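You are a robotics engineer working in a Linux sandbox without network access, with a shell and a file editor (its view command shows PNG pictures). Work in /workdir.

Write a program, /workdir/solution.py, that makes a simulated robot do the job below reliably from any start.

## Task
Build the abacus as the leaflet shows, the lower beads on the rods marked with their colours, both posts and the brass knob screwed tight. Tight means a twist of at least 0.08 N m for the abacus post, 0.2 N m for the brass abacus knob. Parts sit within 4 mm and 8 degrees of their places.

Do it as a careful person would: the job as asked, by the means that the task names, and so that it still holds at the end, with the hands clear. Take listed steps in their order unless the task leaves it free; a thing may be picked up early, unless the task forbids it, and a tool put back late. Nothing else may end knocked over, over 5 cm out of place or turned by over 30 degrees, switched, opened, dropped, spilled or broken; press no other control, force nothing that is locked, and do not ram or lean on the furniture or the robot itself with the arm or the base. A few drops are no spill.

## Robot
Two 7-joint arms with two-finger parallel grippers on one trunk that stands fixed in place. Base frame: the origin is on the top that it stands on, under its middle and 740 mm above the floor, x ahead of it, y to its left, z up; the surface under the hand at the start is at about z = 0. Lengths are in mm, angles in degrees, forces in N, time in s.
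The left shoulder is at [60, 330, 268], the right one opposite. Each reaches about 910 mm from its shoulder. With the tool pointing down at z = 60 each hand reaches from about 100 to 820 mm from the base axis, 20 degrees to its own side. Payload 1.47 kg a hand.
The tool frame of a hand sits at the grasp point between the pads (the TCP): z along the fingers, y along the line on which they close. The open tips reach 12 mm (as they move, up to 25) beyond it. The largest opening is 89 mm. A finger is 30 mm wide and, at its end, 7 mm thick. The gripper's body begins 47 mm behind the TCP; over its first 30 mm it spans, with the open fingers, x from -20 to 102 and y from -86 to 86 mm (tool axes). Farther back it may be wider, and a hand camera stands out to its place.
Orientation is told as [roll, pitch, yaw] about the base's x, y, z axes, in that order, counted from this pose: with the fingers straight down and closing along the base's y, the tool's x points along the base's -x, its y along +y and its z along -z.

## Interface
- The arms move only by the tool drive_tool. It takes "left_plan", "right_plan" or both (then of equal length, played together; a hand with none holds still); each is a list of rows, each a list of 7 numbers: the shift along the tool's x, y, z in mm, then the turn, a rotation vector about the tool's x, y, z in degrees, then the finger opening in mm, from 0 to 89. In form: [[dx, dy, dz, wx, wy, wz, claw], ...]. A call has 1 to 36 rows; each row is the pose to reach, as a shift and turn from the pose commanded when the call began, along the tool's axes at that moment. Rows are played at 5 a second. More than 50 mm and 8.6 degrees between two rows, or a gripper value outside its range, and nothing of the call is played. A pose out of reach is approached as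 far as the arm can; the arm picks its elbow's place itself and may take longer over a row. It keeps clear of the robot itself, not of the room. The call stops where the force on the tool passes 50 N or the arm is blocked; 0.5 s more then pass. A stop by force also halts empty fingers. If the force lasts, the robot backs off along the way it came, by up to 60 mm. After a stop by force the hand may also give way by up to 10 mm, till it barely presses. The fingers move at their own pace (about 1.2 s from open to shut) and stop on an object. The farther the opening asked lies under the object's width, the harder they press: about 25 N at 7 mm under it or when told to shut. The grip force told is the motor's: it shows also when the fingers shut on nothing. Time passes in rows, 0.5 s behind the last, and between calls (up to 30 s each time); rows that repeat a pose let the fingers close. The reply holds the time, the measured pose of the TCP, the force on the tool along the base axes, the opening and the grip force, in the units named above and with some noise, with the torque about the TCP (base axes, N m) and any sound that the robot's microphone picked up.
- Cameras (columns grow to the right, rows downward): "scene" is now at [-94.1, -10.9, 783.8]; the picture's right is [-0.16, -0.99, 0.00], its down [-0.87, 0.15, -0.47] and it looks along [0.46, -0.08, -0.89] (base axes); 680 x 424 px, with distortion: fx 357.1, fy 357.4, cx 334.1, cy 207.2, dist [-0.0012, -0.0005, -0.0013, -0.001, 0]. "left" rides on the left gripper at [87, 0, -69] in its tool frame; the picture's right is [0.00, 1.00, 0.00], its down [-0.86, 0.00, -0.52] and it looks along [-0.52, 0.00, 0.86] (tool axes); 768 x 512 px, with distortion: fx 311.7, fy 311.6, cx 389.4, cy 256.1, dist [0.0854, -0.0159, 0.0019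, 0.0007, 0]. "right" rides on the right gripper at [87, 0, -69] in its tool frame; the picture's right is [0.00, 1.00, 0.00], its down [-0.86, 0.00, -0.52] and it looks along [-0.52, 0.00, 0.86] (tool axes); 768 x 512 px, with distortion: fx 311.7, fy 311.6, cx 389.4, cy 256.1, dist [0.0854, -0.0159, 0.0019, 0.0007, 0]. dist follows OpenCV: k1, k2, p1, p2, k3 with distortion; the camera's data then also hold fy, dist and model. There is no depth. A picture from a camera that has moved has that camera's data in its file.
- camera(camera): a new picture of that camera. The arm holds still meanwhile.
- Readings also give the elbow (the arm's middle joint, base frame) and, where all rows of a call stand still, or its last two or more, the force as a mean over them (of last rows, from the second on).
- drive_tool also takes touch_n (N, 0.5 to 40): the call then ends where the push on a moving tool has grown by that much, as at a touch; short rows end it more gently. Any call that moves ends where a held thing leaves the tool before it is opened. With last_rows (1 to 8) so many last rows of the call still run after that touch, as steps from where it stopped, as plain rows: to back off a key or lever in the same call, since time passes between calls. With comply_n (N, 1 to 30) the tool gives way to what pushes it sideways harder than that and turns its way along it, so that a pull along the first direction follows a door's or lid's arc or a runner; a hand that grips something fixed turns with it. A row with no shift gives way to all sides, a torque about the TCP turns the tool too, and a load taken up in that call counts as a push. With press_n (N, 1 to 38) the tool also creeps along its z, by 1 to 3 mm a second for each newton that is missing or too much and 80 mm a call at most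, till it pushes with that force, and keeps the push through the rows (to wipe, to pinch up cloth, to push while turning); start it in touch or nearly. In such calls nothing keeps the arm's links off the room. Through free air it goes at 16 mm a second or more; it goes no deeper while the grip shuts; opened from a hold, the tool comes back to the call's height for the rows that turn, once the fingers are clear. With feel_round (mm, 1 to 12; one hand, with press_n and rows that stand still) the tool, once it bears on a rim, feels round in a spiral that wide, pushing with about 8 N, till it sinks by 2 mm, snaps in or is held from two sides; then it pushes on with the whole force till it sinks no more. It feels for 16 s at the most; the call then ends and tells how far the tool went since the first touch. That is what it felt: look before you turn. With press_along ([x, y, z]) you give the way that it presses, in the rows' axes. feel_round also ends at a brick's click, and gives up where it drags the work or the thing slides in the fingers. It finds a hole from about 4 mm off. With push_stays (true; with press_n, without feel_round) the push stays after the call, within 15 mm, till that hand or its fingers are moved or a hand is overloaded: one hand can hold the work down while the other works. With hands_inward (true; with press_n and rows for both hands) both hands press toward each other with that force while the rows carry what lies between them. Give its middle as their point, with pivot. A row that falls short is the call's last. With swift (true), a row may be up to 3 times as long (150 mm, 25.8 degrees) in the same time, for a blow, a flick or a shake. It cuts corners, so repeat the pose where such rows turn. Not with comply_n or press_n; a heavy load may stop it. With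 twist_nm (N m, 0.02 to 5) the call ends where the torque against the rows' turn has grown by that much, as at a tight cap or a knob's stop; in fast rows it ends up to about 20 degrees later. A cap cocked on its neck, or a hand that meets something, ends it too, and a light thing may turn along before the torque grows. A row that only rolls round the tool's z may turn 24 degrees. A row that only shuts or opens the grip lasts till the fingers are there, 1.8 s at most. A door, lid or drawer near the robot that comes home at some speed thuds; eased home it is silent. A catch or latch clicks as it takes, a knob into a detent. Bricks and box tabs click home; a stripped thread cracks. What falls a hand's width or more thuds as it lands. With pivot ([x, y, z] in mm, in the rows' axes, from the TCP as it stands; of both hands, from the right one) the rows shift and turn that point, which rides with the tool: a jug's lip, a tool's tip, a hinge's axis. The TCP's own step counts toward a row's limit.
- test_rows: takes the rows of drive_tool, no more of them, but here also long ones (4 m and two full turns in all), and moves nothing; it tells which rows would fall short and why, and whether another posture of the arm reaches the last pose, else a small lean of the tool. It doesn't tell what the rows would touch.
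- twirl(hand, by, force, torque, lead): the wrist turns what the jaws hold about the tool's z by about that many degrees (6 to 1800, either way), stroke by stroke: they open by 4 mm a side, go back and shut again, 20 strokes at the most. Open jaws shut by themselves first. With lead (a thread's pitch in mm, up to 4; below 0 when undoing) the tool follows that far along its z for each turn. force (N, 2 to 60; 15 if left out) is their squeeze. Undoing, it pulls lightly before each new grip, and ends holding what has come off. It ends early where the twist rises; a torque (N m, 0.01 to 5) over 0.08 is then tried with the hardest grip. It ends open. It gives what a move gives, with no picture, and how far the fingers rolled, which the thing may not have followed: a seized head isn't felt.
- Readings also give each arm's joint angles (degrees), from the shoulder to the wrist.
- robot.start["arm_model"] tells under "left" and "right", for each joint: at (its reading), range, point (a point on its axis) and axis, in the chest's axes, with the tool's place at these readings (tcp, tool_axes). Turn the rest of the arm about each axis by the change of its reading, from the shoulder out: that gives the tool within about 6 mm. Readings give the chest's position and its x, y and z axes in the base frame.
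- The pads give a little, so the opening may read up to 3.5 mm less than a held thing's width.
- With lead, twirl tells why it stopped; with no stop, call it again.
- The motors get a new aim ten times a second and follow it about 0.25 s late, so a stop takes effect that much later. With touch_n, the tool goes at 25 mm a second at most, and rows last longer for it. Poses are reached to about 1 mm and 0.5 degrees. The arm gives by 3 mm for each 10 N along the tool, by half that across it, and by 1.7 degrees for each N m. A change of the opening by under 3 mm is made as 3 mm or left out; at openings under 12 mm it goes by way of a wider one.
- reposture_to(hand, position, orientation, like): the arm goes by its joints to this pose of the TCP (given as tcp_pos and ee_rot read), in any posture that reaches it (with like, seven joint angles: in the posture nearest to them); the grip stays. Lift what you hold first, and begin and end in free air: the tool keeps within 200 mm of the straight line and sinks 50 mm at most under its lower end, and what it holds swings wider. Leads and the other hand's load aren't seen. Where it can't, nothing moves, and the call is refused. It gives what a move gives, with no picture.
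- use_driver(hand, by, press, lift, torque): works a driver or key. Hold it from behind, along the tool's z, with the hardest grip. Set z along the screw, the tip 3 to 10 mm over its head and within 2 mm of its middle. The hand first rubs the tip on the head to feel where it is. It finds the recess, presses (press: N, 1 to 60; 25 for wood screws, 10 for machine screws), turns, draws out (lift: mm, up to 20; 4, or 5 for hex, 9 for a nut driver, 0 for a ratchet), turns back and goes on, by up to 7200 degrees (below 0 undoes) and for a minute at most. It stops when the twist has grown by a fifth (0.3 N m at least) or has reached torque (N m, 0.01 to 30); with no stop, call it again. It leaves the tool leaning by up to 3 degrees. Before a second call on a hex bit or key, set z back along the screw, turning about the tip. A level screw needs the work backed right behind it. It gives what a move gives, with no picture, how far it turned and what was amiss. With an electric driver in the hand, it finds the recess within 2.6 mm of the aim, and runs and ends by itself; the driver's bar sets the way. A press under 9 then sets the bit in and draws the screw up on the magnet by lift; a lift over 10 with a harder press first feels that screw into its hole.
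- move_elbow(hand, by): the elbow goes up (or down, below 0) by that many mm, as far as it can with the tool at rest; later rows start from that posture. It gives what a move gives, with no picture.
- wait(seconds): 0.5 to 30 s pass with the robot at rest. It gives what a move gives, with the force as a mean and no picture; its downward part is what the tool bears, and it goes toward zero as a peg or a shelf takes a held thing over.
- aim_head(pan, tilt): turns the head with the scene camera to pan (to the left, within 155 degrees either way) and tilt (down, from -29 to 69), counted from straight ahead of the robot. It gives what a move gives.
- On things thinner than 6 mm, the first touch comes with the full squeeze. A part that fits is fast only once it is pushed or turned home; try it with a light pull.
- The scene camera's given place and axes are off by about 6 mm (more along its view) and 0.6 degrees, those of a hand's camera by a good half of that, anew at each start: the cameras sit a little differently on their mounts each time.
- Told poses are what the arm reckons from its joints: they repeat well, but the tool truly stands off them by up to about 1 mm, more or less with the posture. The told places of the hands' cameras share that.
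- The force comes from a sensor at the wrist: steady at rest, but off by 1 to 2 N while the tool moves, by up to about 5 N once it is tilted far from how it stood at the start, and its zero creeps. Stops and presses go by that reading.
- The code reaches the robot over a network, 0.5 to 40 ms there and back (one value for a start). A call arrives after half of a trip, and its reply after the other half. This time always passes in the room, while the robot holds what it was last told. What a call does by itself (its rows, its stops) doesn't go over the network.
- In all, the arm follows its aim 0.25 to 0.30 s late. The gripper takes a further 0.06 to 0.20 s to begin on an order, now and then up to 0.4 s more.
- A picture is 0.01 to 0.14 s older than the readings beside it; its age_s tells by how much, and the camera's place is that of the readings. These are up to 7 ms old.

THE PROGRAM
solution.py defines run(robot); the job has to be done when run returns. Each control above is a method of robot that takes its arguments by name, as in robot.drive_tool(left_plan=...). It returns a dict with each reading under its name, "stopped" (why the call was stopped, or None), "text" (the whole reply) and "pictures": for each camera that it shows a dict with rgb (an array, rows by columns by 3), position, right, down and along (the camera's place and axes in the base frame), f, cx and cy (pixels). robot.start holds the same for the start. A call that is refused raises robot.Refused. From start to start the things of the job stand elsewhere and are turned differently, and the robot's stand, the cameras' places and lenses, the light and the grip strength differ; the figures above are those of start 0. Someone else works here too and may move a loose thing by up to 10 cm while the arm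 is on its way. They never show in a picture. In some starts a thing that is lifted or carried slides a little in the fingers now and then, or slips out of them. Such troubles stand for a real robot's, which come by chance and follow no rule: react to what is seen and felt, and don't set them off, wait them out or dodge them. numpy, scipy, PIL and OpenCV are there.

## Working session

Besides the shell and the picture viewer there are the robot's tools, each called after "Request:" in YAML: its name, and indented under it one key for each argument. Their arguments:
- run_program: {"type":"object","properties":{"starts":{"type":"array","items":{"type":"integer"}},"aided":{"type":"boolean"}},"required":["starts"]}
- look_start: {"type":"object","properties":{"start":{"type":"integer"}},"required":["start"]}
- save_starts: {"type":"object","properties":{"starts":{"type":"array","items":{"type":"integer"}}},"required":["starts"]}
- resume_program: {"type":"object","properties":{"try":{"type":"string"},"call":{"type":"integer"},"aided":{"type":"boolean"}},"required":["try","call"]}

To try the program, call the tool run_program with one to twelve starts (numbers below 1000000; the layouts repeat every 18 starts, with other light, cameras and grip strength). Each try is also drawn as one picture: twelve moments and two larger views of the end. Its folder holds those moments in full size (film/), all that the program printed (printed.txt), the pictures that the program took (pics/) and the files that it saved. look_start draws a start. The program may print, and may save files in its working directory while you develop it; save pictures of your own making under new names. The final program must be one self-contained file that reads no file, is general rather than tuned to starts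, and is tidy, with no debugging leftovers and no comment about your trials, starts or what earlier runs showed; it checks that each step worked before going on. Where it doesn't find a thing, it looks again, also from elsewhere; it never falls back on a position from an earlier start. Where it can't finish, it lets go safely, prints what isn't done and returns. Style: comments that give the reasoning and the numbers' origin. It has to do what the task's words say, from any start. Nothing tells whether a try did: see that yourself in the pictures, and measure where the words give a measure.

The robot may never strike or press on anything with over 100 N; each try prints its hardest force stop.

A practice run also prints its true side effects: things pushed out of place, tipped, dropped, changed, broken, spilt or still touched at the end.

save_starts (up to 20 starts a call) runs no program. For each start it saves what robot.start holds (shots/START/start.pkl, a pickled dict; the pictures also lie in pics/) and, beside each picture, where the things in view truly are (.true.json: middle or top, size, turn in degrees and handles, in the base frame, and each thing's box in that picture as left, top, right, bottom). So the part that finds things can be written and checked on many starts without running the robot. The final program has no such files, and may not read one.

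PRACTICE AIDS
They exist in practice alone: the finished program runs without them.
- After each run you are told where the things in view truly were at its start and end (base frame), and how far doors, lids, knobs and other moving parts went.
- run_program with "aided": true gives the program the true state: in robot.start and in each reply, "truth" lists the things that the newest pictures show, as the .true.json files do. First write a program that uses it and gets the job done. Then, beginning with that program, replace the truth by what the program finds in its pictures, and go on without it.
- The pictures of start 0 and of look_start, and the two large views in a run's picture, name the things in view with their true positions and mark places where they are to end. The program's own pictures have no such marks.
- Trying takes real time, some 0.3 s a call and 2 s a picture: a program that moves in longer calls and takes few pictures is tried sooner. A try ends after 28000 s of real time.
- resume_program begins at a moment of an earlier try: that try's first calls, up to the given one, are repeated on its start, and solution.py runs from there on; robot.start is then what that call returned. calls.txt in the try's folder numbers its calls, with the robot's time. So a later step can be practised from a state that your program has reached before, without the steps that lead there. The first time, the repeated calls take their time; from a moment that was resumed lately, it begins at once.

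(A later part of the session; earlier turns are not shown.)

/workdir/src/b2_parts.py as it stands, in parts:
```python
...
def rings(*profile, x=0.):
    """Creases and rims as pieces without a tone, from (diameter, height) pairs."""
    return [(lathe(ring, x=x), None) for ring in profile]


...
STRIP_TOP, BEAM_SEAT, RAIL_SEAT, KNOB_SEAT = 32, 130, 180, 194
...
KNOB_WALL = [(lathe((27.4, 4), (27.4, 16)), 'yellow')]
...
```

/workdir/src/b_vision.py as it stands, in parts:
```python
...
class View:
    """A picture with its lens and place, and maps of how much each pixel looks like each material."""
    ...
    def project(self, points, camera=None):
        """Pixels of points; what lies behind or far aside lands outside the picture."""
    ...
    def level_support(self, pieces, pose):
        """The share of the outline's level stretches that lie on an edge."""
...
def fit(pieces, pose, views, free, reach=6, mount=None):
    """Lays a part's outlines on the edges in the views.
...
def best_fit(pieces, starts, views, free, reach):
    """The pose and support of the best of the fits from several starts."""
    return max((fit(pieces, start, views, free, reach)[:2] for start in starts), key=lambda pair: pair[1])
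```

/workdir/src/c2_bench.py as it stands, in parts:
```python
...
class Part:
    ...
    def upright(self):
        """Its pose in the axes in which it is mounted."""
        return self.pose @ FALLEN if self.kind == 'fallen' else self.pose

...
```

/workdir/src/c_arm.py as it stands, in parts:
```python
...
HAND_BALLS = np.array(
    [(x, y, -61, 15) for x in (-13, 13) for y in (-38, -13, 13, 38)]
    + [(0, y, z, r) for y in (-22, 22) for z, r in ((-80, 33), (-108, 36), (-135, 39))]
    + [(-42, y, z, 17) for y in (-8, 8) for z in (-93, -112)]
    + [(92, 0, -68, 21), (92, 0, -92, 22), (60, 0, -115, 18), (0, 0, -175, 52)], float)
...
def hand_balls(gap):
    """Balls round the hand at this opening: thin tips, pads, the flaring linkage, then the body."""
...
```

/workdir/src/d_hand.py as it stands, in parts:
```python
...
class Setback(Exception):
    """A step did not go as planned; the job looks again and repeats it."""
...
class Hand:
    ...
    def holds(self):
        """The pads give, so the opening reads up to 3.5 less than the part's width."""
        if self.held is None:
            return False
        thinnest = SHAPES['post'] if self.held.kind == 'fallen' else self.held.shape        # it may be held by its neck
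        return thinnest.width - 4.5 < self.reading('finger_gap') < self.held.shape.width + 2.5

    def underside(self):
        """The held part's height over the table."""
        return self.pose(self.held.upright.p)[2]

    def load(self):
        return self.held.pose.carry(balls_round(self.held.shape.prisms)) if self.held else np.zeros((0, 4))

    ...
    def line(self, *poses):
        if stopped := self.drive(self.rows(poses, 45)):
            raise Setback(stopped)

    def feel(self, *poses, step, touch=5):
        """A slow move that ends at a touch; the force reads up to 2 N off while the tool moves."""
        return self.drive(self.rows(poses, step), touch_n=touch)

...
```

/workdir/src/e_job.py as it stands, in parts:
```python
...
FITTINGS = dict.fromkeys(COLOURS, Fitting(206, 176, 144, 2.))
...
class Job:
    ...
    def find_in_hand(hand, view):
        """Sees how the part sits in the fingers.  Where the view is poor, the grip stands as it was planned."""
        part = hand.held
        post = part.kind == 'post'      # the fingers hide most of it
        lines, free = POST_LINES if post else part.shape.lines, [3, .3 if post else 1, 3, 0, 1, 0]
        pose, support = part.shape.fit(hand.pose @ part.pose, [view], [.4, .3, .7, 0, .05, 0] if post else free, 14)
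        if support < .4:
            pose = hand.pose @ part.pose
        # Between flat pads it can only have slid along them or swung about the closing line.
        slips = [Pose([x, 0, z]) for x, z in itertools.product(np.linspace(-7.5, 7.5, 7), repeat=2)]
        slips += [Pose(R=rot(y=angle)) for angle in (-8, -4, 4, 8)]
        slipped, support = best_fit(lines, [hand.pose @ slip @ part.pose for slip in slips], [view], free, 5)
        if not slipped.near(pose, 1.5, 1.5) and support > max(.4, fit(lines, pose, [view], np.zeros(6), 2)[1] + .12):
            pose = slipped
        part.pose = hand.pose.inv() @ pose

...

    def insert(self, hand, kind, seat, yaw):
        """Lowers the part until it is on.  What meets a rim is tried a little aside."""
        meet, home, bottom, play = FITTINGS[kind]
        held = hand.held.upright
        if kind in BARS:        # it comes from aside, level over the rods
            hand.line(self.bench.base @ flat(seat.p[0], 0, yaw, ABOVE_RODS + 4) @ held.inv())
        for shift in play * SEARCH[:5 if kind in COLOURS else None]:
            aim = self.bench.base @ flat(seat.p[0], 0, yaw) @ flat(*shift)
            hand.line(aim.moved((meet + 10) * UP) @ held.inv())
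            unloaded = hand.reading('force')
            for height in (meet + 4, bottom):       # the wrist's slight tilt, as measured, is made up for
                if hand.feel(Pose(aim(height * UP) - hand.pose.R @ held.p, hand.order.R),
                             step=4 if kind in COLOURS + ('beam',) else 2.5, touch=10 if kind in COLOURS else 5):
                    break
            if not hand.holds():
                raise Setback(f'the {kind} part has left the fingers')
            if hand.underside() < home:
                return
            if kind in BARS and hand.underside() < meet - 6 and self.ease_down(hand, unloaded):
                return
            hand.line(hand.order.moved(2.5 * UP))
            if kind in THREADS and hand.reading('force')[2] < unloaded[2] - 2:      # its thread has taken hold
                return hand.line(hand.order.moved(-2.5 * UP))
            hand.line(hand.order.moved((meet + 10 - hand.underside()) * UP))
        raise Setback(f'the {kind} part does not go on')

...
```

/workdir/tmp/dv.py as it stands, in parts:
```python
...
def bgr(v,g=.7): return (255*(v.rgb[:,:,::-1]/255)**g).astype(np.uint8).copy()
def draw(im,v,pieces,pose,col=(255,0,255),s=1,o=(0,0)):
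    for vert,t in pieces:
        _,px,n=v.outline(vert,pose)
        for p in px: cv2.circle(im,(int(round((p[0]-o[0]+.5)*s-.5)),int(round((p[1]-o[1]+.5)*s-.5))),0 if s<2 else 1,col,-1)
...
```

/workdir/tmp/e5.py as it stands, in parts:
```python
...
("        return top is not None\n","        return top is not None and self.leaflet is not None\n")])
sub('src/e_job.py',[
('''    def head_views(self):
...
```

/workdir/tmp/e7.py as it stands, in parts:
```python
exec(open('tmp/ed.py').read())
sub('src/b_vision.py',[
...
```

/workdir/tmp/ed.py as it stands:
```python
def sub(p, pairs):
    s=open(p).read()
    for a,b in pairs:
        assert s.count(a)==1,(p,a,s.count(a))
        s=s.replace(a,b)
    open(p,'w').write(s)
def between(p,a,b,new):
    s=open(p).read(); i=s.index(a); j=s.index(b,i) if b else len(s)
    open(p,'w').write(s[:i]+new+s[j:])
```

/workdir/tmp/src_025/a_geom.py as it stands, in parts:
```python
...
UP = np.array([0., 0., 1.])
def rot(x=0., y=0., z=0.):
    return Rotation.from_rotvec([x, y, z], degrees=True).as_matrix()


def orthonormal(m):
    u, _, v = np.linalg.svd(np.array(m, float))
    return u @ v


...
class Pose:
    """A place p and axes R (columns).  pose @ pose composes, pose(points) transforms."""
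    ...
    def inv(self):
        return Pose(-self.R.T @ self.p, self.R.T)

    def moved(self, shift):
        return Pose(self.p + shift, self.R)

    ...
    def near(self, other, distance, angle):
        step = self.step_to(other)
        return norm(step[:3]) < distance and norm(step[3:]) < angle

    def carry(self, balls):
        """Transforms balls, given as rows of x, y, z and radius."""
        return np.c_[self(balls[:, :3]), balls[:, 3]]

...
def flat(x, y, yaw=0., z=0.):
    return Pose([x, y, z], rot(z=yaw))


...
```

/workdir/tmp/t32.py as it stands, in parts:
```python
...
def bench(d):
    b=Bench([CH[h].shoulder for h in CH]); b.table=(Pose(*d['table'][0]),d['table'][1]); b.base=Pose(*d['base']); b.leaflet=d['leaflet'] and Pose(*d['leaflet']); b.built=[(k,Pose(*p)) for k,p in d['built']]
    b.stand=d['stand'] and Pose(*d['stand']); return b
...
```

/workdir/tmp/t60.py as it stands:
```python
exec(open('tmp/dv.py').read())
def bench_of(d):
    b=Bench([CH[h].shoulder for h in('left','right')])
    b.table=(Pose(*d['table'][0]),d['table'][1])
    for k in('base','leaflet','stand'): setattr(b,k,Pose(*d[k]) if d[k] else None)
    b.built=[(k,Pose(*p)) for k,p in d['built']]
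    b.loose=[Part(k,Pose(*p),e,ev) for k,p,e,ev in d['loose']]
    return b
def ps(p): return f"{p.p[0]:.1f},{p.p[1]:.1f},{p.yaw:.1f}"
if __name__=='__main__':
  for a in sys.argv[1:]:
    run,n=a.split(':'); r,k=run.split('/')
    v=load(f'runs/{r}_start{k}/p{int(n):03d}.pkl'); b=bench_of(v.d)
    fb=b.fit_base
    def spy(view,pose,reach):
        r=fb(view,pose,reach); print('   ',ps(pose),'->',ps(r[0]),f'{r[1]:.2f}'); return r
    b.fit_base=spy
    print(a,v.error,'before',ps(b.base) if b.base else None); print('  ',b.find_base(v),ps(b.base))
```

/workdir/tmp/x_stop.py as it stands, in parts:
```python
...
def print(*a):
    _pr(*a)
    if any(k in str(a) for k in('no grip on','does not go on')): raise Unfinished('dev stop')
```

```bash
cd /workdir && cat > tmp/e8.py <<'E'
exec(open('tmp/ed.py').read())
sub('src/e_job.py',[
('''        slipped, support = best_fit(lines, [hand.pose @ slip @ part.pose for slip in slips], [view], free, 5)
        if not slipped.near(pose, 1.5, 1.5) and support > max(.4, fit(lines, pose, [view], np.zeros(6), 2)[1] + .12):
            pose = slipped
''','''        # That moves it up or down in the picture, so the edges that run across count most.
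        def rating(pose):
            return (fit(lines, pose, [view], np.zeros(6), 2)[1] + view.level_support(lines, pose)) / 2
        slipped = max((fit(lines, hand.pose @ slip @ part.pose, [view], free, 5)[0] for slip in slips), key=rating)
        if not slipped.near(pose, 1.5, 1.5) and rating(slipped) > max(.35, rating(pose) + .13):
            pose = slipped
'''),
('''        # Between flat pads it can only have slid along them or swung about the closing line.
        slips = [Pose([x, 0, z]) for x, z in itertools.product(np.linspace(-7.5, 7.5, 7), repeat=2)]
        slips += [Pose(R=rot(y=angle)) for angle in (-8, -4, 4, 8)]
''','''        # Between flat pads it can only have slid along them or swung about the closing line.
        slips = [Pose([x, 0, z]) for x, z in itertools.product(np.linspace(-7.5, 7.5, 7), repeat=2)]
        slips += [Pose(R=rot(y=angle)) for angle in (-8, -4, 4, 8)]

'''),
('''    def insert(self, hand, kind, seat, yaw):
''','''    def feel_height(self, hand, seat, yaw):
        """Pictures tell a post's height in the fingers only to 3 mm, so it is felt, on the strip beside the hole."""
        hand.line(self.bench.base @ flat(1.1 * seat.p[0], 0, yaw, STRIP_TOP + 12) @ hand.held.upright.inv())
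        if not (hand.feel(hand.order.moved(-22 * UP), step=2.5) and hand.holds()):
            raise Setback('the post does not meet the base')
        hand.held.pose = hand.held.pose.moved((STRIP_TOP - hand.underside()) * UP @ hand.pose.R)
        hand.line(hand.order.moved(10 * UP))

    def insert(self, hand, kind, seat, yaw):
'''),
('''        meet, home, bottom, play = FITTINGS[kind]
        held = hand.held.upright
''','''        meet, home, bottom, play = FITTINGS[kind]
        if kind == 'post':
            self.feel_height(hand, seat, yaw)
        held = hand.held.upright
'''),
])
E
python3 tmp/e8.py; cat > tmp/raw.py <<'E'
import sys; __name__='x'
exec(open('tmp/t60.py').read())
import json
def raw(path,refpkl,gap=50):
    """a picture of a final-build try, with the calibration of a logged try on the same start"""
    pic=json.load(open(path+'.json')); pic['rgb']=cv2.imread(path+'.png')[:,:,::-1].copy(); side=path.split('_')[-1]
    for f in sorted(glob.glob(refpkl+'/p*.pkl'))[::-1]:
        d=pickle.load(open(f,'rb'))
        if d['cam']==side: break
    ref=load(f); P=lambda p:Pose(p['position'],orthonormal([p[k] for k in('right','down','along')]).T)
    table=(Pose(*d['table'][0]),d['table'][1])
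    if side=='scene': v=View(pic,table,np.zeros((1,4))); v.tool=None
    else:
        tool=P(pic)@(ref.tool.inv()@P(d['pic'])).inv()
        v=View(pic,table,tool.carry(hand_balls(gap)[:-len(HAND_BALLS)])+[0,0,0,1.5],tool@Pose(*d['mount']),.5); v.tool=tool
    v.rgb=pic['rgb'].astype(np.float32); v.d=d
    return v
def crop(v,p,items,r=45,s=5):
    c=v.project(np.array([p]))[0].astype(int).clip([r,r],np.array(v.rgb.shape[1::-1])-r); o=c-r
    im=cv2.resize(bgr(v,.6)[o[1]:o[1]+2*r,o[0]:o[0]+2*r],None,fx=s,fy=s,interpolation=cv2.INTER_CUBIC)
    for pieces,pose in items: draw(im,v,pieces,pose,(255,0,255),s,o)
    return im
E
cat > tmp/t69.py <<'E'
exec(open('tmp/raw.py').read())
ims=[]
for n in(686,786):
    v=raw(f'runs/027_start64/pics/{n}_left','runs/028_start64',27)
    W=KNOB_WALL+rings((27.4,4)); start=v.tool@Pose([0,0,10.5])
    p,s=best_fit(W,[start@Pose([x,0,z]) for x in(-2,0,2) for z in(-3,0,3)],[v],[3,1,3,1,1,0],8); print((v.tool.inv()@p).p,s)
    for z in(0,-1,1): print(z,[(d,round(float(fit(rings((d,z)),p,[v],np.zeros(6),2)[1]),2)) for d in(6,6.5,7,7.5,8,15,16,17,18,19)])
    ims.append(crop(v,p(8*UP),[(W+rings((17,0),(7,0)),p)],50,5))
cv2.imwrite('tmp/o.png',np.hstack(ims))
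E
python3 tmp/t69.py
```

```text
[-0.31 -0.11  7.22] 0.8016476447208255
0 [(6, 0.45), (6.5, 0.48), (7, 0.47), (7.5, 0.61), (8, 0.95), (15, 0.05), (16, 0.25), (17, 0.85), (18, 0.93), (19, 0.49)]
-1 [(6, 0.48), (6.5, 0.48), (7, 0.5), (7.5, 0.53), (8, 0.57), (15, 0.44), (16, 0.44), (17, 0.47), (18, 0.62), (19, 0.5)]
1 [(6, 0.92), (6.5, 0.99), (7, 0.91), (7.5, 0.63), (8, 0.42), (15, 0.4), (16, 0.43), (17, 0.28), (18, 0.21), (19, 0.38)]
[-0.34  0.06  7.13] 0.7587672953044668
0 [(6, 0.3), (6.5, 0.36), (7, 0.47), (7.5, 0.87), (8, 0.95), (15, 0.0), (16, 0.12), (17, 0.94), (18, 0.97), (19, 0.51)]
-1 [(6, 0.48), (6.5, 0.58), (7, 0.53), (7.5, 0.56), (8, 0.34), (15, 0.48), (16, 0.44), (17, 0.37), (18, 0.38), (19, 0.51)]
1 [(6, 0.97), (6.5, 1.0), (7, 1.0), (7.5, 0.68), (8, 0.4), (15, 0.36), (16, 0.48), (17, 0.33), (18, 0.29), (19, 0.5)]
```

View /workdir/tmp/o.png

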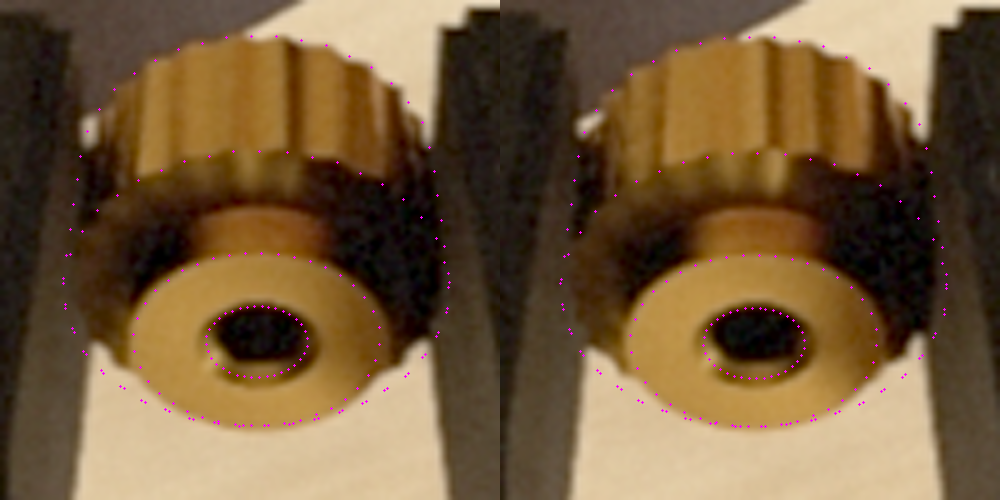

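```bash
cd /workdir; cat mk.sh; wc -l src/*; cat src/a_geom.py src/b_vision.py src/b2_parts.py
```

```text
#!/bin/bash
# mk.sh dev | final
cd /workdir
python3 - <<'P'
parts=[open(f'src/{n}.py').read().strip('\n') for n in 'a_geom b_vision b2_parts c_arm c2_bench d_hand e_job'.split()]
open('solution.py','w').write('\n\n\n'.join(parts)+'\n')
P
[ "$1" = dev ] && cat dev/logwrap.py $2 >> solution.py
python3 -c "import ast;ast.parse(open('solution.py').read())"; wc -l solution.py
  146 src/a_geom.py
  117 src/b2_parts.py
  196 src/b_vision.py
  209 src/c2_bench.py
  120 src/c_arm.py
  290 src/d_hand.py
  617 src/e_job.py
 1695 total
"""Builds the toy abacus: two posts, twelve lower beads, the beam, three red beads, the rail, the knob.

Every part is found in a survey, measured from close by, gripped, measured again in the fingers
against the base, lowered with a touch guard and looked at once it is in place.  Units: mm, degrees, N.
"""
import contextlib
import copy
import functools
import itertools
from collections import Counter, namedtuple

import cv2
import numpy as np
from scipy.spatial.transform import Rotation

# ---------------------------------------------------------------------------------- geometry

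DOWN = np.diag([-1., 1., -1.])      # the tool's axes at orientation [0, 0, 0]
UP = np.array([0., 0., 1.])


def rot(x=0., y=0., z=0.):
    return Rotation.from_rotvec([x, y, z], degrees=True).as_matrix()


def orthonormal(m):
    u, _, v = np.linalg.svd(np.array(m, float))
    return u @ v


def norm(v):
    return np.linalg.norm(v, axis=-1)


def ramp(x, lo, hi):
    """0 at lo, 1 at hi, linear between."""
    return np.clip((x - lo) / (hi - lo), 0, 1)


class Pose:
    """A place p and axes R (columns).  pose @ pose composes, pose(points) transforms."""

    def __init__(self, p=(0, 0, 0), R=np.eye(3)):
        self.p, self.R = np.array(p, float), R

    def __matmul__(self, other):
        return Pose(self(other.p), self.R @ other.R)

    def __call__(self, points):
        return np.asarray(points, float) @ self.R.T + self.p

    def inv(self):
        return Pose(-self.R.T @ self.p, self.R.T)

    def moved(self, shift):
        return Pose(self.p + shift, self.R)

    def nudged(self, step):
        """Shifted and turned by six numbers in its own axes."""
        return self @ Pose(step[:3], rot(*step[3:]))

    def step_to(self, other):
        """The six numbers that nudge this pose into the other."""
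        way = self.inv() @ other
        return np.r_[way.p, Rotation.from_matrix(way.R).as_rotvec(degrees=True)]

    def near(self, other, distance, angle):
        step = self.step_to(other)
        return norm(step[:3]) < distance and norm(step[3:]) < angle

    def carry(self, balls):
        """Transforms balls, given as rows of x, y, z and radius."""
        return np.c_[self(balls[:, :3]), balls[:, 3]]

    @property
    def yaw(self):
        return np.degrees(np.arctan2(self.R[1, 0], self.R[0, 0]))


def flat(x, y, yaw=0., z=0.):
    return Pose([x, y, z], rot(z=yaw))


def block(length, width, z0, z1, x=0., y=0., corner=0.):
    """An upright prism over a rectangle with round corners: pose, half sizes, corner radius."""
    return Pose([x, y, (z0 + z1) / 2]), np.array([length, width, z1 - z0]) / 2, corner


def drum(diameter, z0, z1, x=0., y=0.):
    return block(diameter, diameter, z0, z1, x, y, diameter / 2)


def corners(prism):
    pose, half, r = prism
    a = np.radians(np.arange(7.5, 360, 15))
    way = np.stack([np.cos(a), np.sin(a)], 1)
    xy = np.sign(way) * (half[:2] - r) + r * way
    return pose(np.vstack([np.c_[xy, np.full(len(a), z)] for z in (-half[2], half[2])]))


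def balls_round(prisms):
    """A row of balls along each prism's longest side that about encloses it."""
    rows = []
    for pose, half, corner in prisms:
        long = half.argmax()
        radius = half[:2].max() + 1.5 if corner else norm(np.delete(half, long)) + 1
        end = max(half[long] - radius / 2, 0) if half[long] > radius else 0
        centres = np.outer(np.linspace(-end, end, int(2 * end / max(radius, 10)) + 1), np.eye(3)[long])
        rows.append(pose.carry(np.c_[centres, np.full(len(centres), radius)]))
    return np.vstack(rows)


def rim_distance(xy, half, r):
    """Signed distance to a rectangle with round corners."""
    d = np.abs(xy) - half + np.asarray(r)[..., None]
    return norm(np.maximum(d, 0)) + np.minimum(d.max(-1), 0) - r


class Solids:
    """Prisms to keep clear of, each with the margin that it asks for."""

    def __init__(self, items=()):
        self.items = list(items)

    def add(self, pose, prisms, margin):
        self.items += [(pose @ own, half, r, margin) for own, half, r in prisms]
        return self

    def distance(self, points):
        """Distance of each point to the nearest prism, less its margin."""
        points = np.asarray(points, np.float32)
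        best = np.full(points.shape[:-1], 1e3, np.float32)
        for pose, half, r, margin in self.items:
            local = np.abs((points - pose.p.astype(np.float32)) @ pose.R.astype(np.float32))
            near = (local < half + margin + 120).all(-1)     # no ball of the robot is this large
            if near.any():
                local = local[near]
                d = np.stack([rim_distance(local[:, :2], half[:2], r), local[:, 2] - half[2]], -1)
                d = norm(np.maximum(d, 0)) + np.minimum(d.max(-1), 0) - margin
                best[near] = np.minimum(best[near], d)
        return best

    def hide(self, eye, point):
        """Whether the line of sight from the eye to the point meets a prism."""
        return self.distance(np.linspace(point, eye, int(norm(eye - point) / 4) + 2)).min() < 0

# ------------------------------------------------------------------------------------ vision

# The hand's camera in the tool's axes (columns: the picture's right, down and along).
MOUNT = Pose([87, 0, -69], np.array([[0, -.855, -.5186], [1, 0, 0], [0, -.5186, .855]]))
# Until the table's rim is found, only what lies in easy reach before the robot is taken for table.
NEAR_TABLE = flat(330, 0), np.array([330., 400.])


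class View:
    """A picture with its lens and place, and maps of how much each pixel looks like each material."""

    def __init__(self, picture, table, robot, pose=None, error=12.):
        """robot: balls that hide the room.  error: how far the camera may stand off its told place."""
        self.focal = np.array([picture['f'], picture.get('fy', picture['f'])])
        self.middle = np.array([picture['cx'], picture['cy']])
        self.dist = np.array(picture.get('dist', np.zeros(5)), float)
        self.pose = pose or Pose(picture['position'], orthonormal([picture[k] for k in ('right', 'down', 'along')]).T)
        self.error = error
        self.soft = cv2.GaussianBlur(picture['rgb'].astype(np.float32), (0, 0), .7)
        height, width = self.soft.shape[:2]
        self.grid = np.stack(np.meshgrid(np.arange(1.5, width, 4), np.arange(1.5, height, 4)), -1)
        self.free = self.uncovered(robot)
        self.cover = np.full((height, width), -1e3, np.float32)     # what lies below this height is hidden
        self.tones = self.grade(self.table_colour(*table))

    def uncovered(self, balls):
        """A map that is 0 where one of the balls (x, y, z, radius) is in the way, else 1."""
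        centres, radii = (balls[:, :3] - self.pose.p).astype(np.float32), balls[:, 3].astype(np.float32)
        along = self.rays(self.grid).astype(np.float32) @ centres.T
        covered = ((along > 0) & ((centres ** 2).sum(1) - along ** 2 < radii ** 2)).any(-1)
        return cv2.resize(1 - covered.astype(np.float32), self.soft.shape[1::-1])

    def behind(self, parts):
        """The same view, knowing that these parts (kind, pose) hide what lies lower than they do."""
        view = copy.copy(self)
        for kind, pose in parts:
            for points in (pose(corners(prism)) for prism in SHAPES[kind].prisms):
                hull = cv2.convexHull(self.project(points).astype(np.int32))
                layer = cv2.fillConvexPoly(np.full_like(self.cover, -1e3), hull, points[:, 2].min() + 2)
                view.cover = np.maximum(view.cover, cv2.dilate(layer, np.ones((7, 7), np.uint8)))
        return view

    def table_colour(self, pose, half):
        rays = self.rays(self.grid)
        ground = self.pose.p + rays * (self.pose.p[2] / np.maximum(-rays[..., 2:], 1e-3))
        wood = self.sample(self.soft, self.grid)
        on_table = (np.abs(pose.inv()(ground)[..., :2]) < half).all(-1) & (self.sample(self.free, self.grid) > .9)
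        warm = (wood[..., 0] > 1.25 * wood[..., 2]) & (wood.sum(-1) > 120)
        if (on_table & warm).sum() > 200:
            warm &= on_table
        return np.median(wood[warm], 0) if warm.any() else np.float32([160, 130, 85])

    def grade(self, wood):
        """The light's colour and the exposure drop out when a pixel is compared with the table."""
        red, green, blue = cv2.split(np.log((self.soft + 8) / (wood + 8)))
        light = (red + green) / 2
        u = red - green
        v = blue - green - .16 * light      # the table's shadows are yellower by this slope
        tones = {'red': ramp(u, .35, .7),
                 'green': ramp(u, -.2, -.45) * ramp(v, .45, .25),
                 'blue': ramp(v, .45, .75) * ramp(u, -.15, -.35)}
        plain = 1 - np.maximum(np.maximum(tones['red'], tones['green']), tones['blue'])
        tones['yellow'] = ramp(v, -.1, -.28) * ramp(light, -1.6, -1.1) * plain
        tones['white'] = ramp(v, .08, .2) * ramp(light, -.55, -.25) * plain
        tones['dark'] = ramp(v - light, .8, 1.3) * plain
        tones['bright'] = 1 - tones['dark']
        tones['dim'] = ramp(light, -.3, -1.)
        tones['black'] = np.maximum(tones['dark'], ramp(v, .14, .26) * plain)   # gloss turns it grey
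        tones['table'] = np.clip(plain - tones['yellow'] - tones['white'] - tones['dark'], 0, 1)
        tones['top'] = tones['table'] * ramp(light, -.9, -.2)       # the panelling is darker wood
        return tones

    def rays(self, pixels):
        lens = np.array([[self.focal[0], 0, self.middle[0]], [0, self.focal[1], self.middle[1]], [0, 0, 1]])
        xy = cv2.undistortPoints(pixels.reshape(-1, 1, 2), lens, self.dist).reshape(pixels.shape)
        rays = np.concatenate([xy, np.ones_like(xy[..., :1])], -1) @ self.pose.R.T
        return rays / norm(rays)[..., None]

    def project(self, points, camera=None):
        """Pixels of points; what lies behind or far aside lands outside the picture."""
        q = (camera or self.pose).inv()(points)
        depth = np.maximum(q[..., 2], 1)
        x, y = q[..., 0] / depth, q[..., 1] / depth
        r = np.minimum(x * x + y * y, 3.5)
        k1, k2, p1, p2, k3 = self.dist
        gain = 1 + r * (k1 + r * (k2 + r * k3))
        return np.stack([x * gain + 2 * p1 * x * y + p2 * (r + 2 * x * x),
                         y * gain + 2 * p2 * x * y + p1 * (r + 2 * y * y)], -1).clip(-9, 9) * self.focal + self.middle

    @staticmethod
    def sample(image, pixels):
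        return cv2.remap(image, np.atleast_3d(pixels).astype(np.float32), None, cv2.INTER_LINEAR)

    def outline(self, vertices, pose):
        """Points (in the part's axes) round the outline of a convex piece, their pixels and outward normals."""
        q = (self.pose.inv() @ pose)(vertices)
        if q[:, 2].min() < 15:
            return np.zeros((0, 3)), np.zeros((0, 2)), np.zeros((0, 2))
        plane = q[:, :2] / q[:, 2:] * self.focal
        hull = cv2.convexHull(plane.astype(np.float32), returnPoints=False)[:, 0]
        after = np.roll(hull, -1)
        side = plane[after] - plane[hull]
        ends = np.cumsum(norm(side))
        at = np.arange(1, ends[-1], np.clip(ends[-1] / 40, 1.5, 5))
        k = np.searchsorted(ends, at)
        share = 1 - (ends[k] - at) / norm(side)[k]
        points = vertices[hull[k]] + share[:, None] * (vertices[after[k]] - vertices[hull[k]])
        return points, self.project(pose(points)), side[k][:, ::-1] * [1, -1] / norm(side)[k, None]

    def edges(self, pixels, normals, tone, reach):
        """Where, along each normal, the material ends: offsets in pixels, and their weights."""
        steps = np.arange(-reach - 2, reach + 2.1, .5)
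        at = pixels[:, None] + steps[:, None] * normals[:, None]
        # The colour's slope places an edge without bias; the tone, if given, says which edge is meant.
        colour = self.sample(self.soft, at)
        score = norm(colour[:, 5:-3] - colour[:, 3:-5]) * (1 - .4 * (steps[4:-4] / reach) ** 2)
        gate = np.ones_like(score)
        if tone:
            material = self.sample(self.tones[tone], at)
            gate = ramp(material[:, :-8] - material[:, 8:], .1, .55)
        score *= gate
        each, k = np.arange(len(score)), score[:, 1:-1].argmax(1) + 1
        a, b, c = (score[each, k + j] for j in (-1, 0, 1))
        peak = (b >= a) & (b >= c) & (b > 3)
        offsets = steps[4 + k] + .25 * peak * (c - a) / np.maximum(2 * b - a - c, 1e-6)
        return offsets, peak * gate[each, k] * np.minimum(b / 10, 1)

    def level_support(self, pieces, pose):
        """The share of the outline's level stretches that lie on an edge."""
        found, total = 0, 1e-6
        for vertices, tone in pieces:
            _, pixels, normals = self.outline(vertices, pose)
            if len(pixels):
                offsets, weights = self.edges(pixels, normals, tone, 3)
                found += normals[:, 1] ** 2 @ (weights * (np.abs(offsets) < 1.5))
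                total += (normals[:, 1] ** 2).sum()
        return found / total

    def shows(self, pixels, heights):
        return (self.sample(self.free, pixels[None])[0] > .99) & (self.sample(self.cover, pixels[None])[0] < heights)


def fit(pieces, pose, views, free, reach=6, mount=None):
    """Lays a part's outlines on the edges in the views.

    pieces: (vertices, tone) of convex pieces.  free: how far the pose may be off, along and about
    its own axes (0: fixed).  mount: the same for the camera, where that is to be calibrated too.
    Returns the pose, the share of the visible outline that found its edge, and the camera's correction.
    """
    spread = np.r_[free, np.zeros(6) if mount is None else mount]
    active = np.flatnonzero(spread)
    told = [view.pose for view in views]
    x, support = np.zeros(12), 0.
    for radius in (reach, max(reach / 2, 2.5), 2.5, 2):
        marks, visible, total = [], 0, 0
        for view, camera in zip(views, told):
            view.pose = camera.nudged(x[6:])
            part, found = pose.nudged(x[:6]), []
            for vertices, tone in pieces:
                points, pixels, normals = view.outline(vertices, part)
                total += len(points)
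                if len(points):
                    offsets, weights = view.edges(pixels, normals, tone, radius)
                    seen = view.shows(pixels, part(points)[:, 2] + 1)
                    visible += seen.sum()
                    edges = np.c_[points, normals, (pixels * normals).sum(1) + offsets, weights]
                    found.append(edges[seen & (weights > 0)])
            view.pose = camera
            marks.append(np.vstack(found + [np.zeros((0, 7))]))
        weights = np.concatenate([m[:, 6] for m in marks])
        if len(weights) < 8:
            return pose, 0., np.zeros(6)

        def misses(x):
            part = pose.nudged(x[:6])
            return np.concatenate([(view.project(part(m[:, :3]), camera.nudged(x[6:])) * m[:, 3:5]).sum(1) - m[:, 5]
                                   for view, camera, m in zip(views, told, marks)])

        miss = misses(x)
        if len(active):
            J = np.stack([(misses(x + .02 * np.eye(12)[k]) - miss) / .02 for k in active], 1)
            step = np.zeros(len(active))
            for scale in (radius, radius / 2, radius / 4, radius / 4):      # stray edges fade out step by step
                w = weights / (1 + ((miss + J @ step) / scale) ** 2) ** 2
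                step = -np.linalg.solve(J.T * w @ J + np.diag(spread[active] ** -2),
                                        J.T * w @ miss + x[active] / spread[active] ** 2)
            x[active] += step
            miss = miss + J @ step
        support = weights[np.abs(miss) < 1.2].sum() / max(visible, total / 2)
    return pose.nudged(x[:6]), support, x[6:]


def best_fit(pieces, starts, views, free, reach):
    """The pose and support of the best of the fits from several starts."""
    return max((fit(pieces, start, views, free, reach)[:2] for start in starts), key=lambda pair: pair[1])


def scan(view, tone, stencil, centre, span, cell, yaws=(0,), least=.4):
    """Places on the table where a footprint is filled with a tone and its surroundings are not.

    stencil: length, width and corner radius of the footprint, and the heights at which it is looked for.
    Returns (score, pose) pairs, the best first.
    """
    length, width, corner, heights = stencil
    half = np.array([length, width]) / 2
    pad = int((norm(half - corner) + corner) / cell) + 7
    xs, ys = (c + cell * np.arange(-int(s / cell) - pad, int(s / cell) + pad + 1) for c, s in zip(centre, span))
    ground = np.stack(np.meshgrid(xs, ys, [0.], indexing='ij'), -1)[:, :, 0]
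    shown = view.free * view.tones[tone]
    filled = np.mean([view.sample(shown, view.project(ground + z * UP)) for z in heights], 0)
    if filled.max() < least:
        return []
    around = cell * np.stack(np.meshgrid(*[np.arange(-pad, pad + 1)] * 2, indexing='ij'), -1)
    scores = []
    for yaw in yaws:
        d = rim_distance(around @ rot(z=yaw)[:2, :2], half, corner)
        inside, outside = d < -2.5, (d > 2 * cell) & (d < 5 * cell)
        kernel = (inside / inside.sum() - outside / outside.sum()).astype(np.float32)
        scores.append(cv2.filter2D(filled, -1, kernel)[pad:-pad, pad:-pad])
    best, turn = np.max(scores, 0), np.argmax(scores, 0)
    size = 2 * int(max(width, 30) / 2 / cell) + 1
    peaks = np.argwhere((best > least) & (best == cv2.dilate(best, np.ones((size, size), np.uint8))))
    found = [(float(best[i, j]), flat(xs[i + pad], ys[j + pad], yaws[turn[i, j]])) for i, j in peaks]
    return sorted(found, key=lambda pair: -pair[0])


# ------------------------------------------------------------------------------------- parts
# All sizes were measured in calibrated pictures.  A part's axes sit at the middle of its
# underside, x along its length.

def lathe(*profile, x=0.):
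    """Vertices of a turned piece from (diameter, height) pairs."""
    return np.vstack([corners(drum(d, z, z, x))[:24] for d, z in profile])


def rings(*profile, x=0.):
    """Creases and rims as pieces without a tone, from (diameter, height) pairs."""
    return [(lathe(ring, x=x), None) for ring in profile]


class Shape(namedtuple('Shape', 'prisms silhouette lines tone stencil width hold')):
    """prisms: its bulk.  silhouette, lines: the pieces for a first and for a final fit.
    tone, stencil: what scan looks for.  width: what the fingers close on.
    hold: height of the TCP over its underside when it is gripped.
    """

    @property
    def long(self):
        return self.stencil[0] > self.stencil[1]

    def fit(self, pose, views, free, reach):
        """The silhouette draws the part in; shadow and gloss blur it, so rims and holes have the last word."""
        caught = fit(self.silhouette, pose, views, free, reach)[0]
        starts = [caught, pose]
        if self.long and free[1] > 3:       # a bar's shadow can pass for one of its sides
            starts += [caught @ flat(0, y) for y in (-3, 3, -6, 6)] + [fit(self.lines, pose, views, free, reach)[0]]
        return best_fit(self.lines, starts, views, free, 3)


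RODS, POST_HOLES = (-44, 0, 44), (-81, 81)
ROD_TIPS = (192, 206, 192)
STRIP_TOP, BEAM_SEAT, RAIL_SEAT, KNOB_SEAT = 32, 130, 180, 194
POST_SEAT = 21          # underside of a post's stud when it is screwed home
POST_IN_STAND = 9
BEAD_HEIGHT = 20
LOW_HOLD = 26.5         # the finger tips then clear the table by 2 mm
COLOURS = ('green', 'yellow', 'blue', 'red')
BARS = ('beam', 'rail')


def bar(width, height, tone, holes):
    prism = block(190, width, 0, height)
    lines = [(corners(prism), None)] + [ring for x, d in holes for ring in rings((d, height), x=x)]
    return Shape([prism], [(corners(prism), tone)], lines, tone, (190, width, 0, [height - 4]), width, LOW_HOLD)


def bead(colour):
    silhouette = [(lathe((18, 0), (36, 6), (36, 14), (18, 20)), colour)]
    return Shape([drum(36, 0, 20)], silhouette, silhouette + rings((36, 14), (18, 20), (10.3, 20)),
                 colour, (36, 36, 18, [10]), 36, LOW_HOLD)


KNOB_WALL = [(lathe((27.4, 4), (27.4, 16)), 'yellow')]
POST_SHAFT = [(lathe((16, 11), (16, 109)), 'dim'), (lathe((10, 109), (10, 159)), 'dim')]
POST_LINES = POST_SHAFT + rings((16, 109)) + [(lathe((5.6, 159), (5.6, 164), (2, 170)), None)]   # seen in the fingers
SHAPES = {colour: bead(colour) for colour in COLOURS}
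SHAPES['beam'] = bar(26, 12, 'white', [(x, 7) for x in RODS] + [(x, 11) for x in POST_HOLES])
SHAPES['rail'] = bar(30, 14, 'dark', [(x, 7) for x in RODS + POST_HOLES])
SHAPES['knob'] = Shape([drum(28, 0, 16)], KNOB_WALL, KNOB_WALL + rings((27.4, 16)),
                       'yellow', (27, 27, 13.5, [10]), 27.5, LOW_HOLD)
SHAPES['post'] = Shape([drum(6, 0, 11), drum(16, 11, 109), drum(10, 109, 170)], POST_SHAFT, POST_SHAFT,
                       'dark', (16, 16, 8, range(25, 165, 18)), 10, 159)
# A post that has slipped from the fingers comes to lie on its shaft; here x points to its tip.
FALLEN = Pose([-85, 0, 8], rot(y=90))
FALLEN_LINES = [(FALLEN(vertices), None)
                for vertices, _ in [*POST_SHAFT, POST_LINES[-1], (lathe((6, 0), (6, 11)), None)]]
SHAPES['fallen'] = Shape([block(170, 16, 0, 16)], [(vertices, 'dark') for vertices, _ in FALLEN_LINES[:2]],
                         FALLEN_LINES, 'dark', (156, 14, 0, [8]), 16, LOW_HOLD)

LABELS = [block(34.4, 20.4, 16.2, 16.2, x, -29) for x in RODS]
PLATE_PIECES = [(corners(block(219, 89, 0, 14.3, corner=12)), 'black')] + [(corners(x), 'bright') for x in LABELS]
# Rods and holes are faint, so they only refine a fit; the rods reach up close to the camera.
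ROD_PIECES = ([(lathe((6.1, STRIP_TOP), (6.1, 185.5), (1.5, 192), x=x), None) for x in RODS[::2]]
              + [(lathe((6, STRIP_TOP), (6, 204), (4, 206)), None)]
              + [(lathe((7.1, STRIP_TOP), x=x), None) for x in POST_HOLES])
BASE_PRISMS = ([block(220, 90, 0, 16, corner=12), block(190, 30, 16, STRIP_TOP)]
               + [drum(6, STRIP_TOP, tip, x) for x, tip in zip(RODS, ROD_TIPS)])

TABLE_HALF = np.array([440., 650.])
# The leaflet is an A3 sheet that leans back by 30 degrees from its lower edge.
LEAFLET = (Pose([74, 0, 129], rot(y=30)), np.array([.5, 210, 148.5]), 0.)
ON_TABLE = [8, 8, 0, 0, 0, 6]       # a part that lies flat may only shift and turn
```

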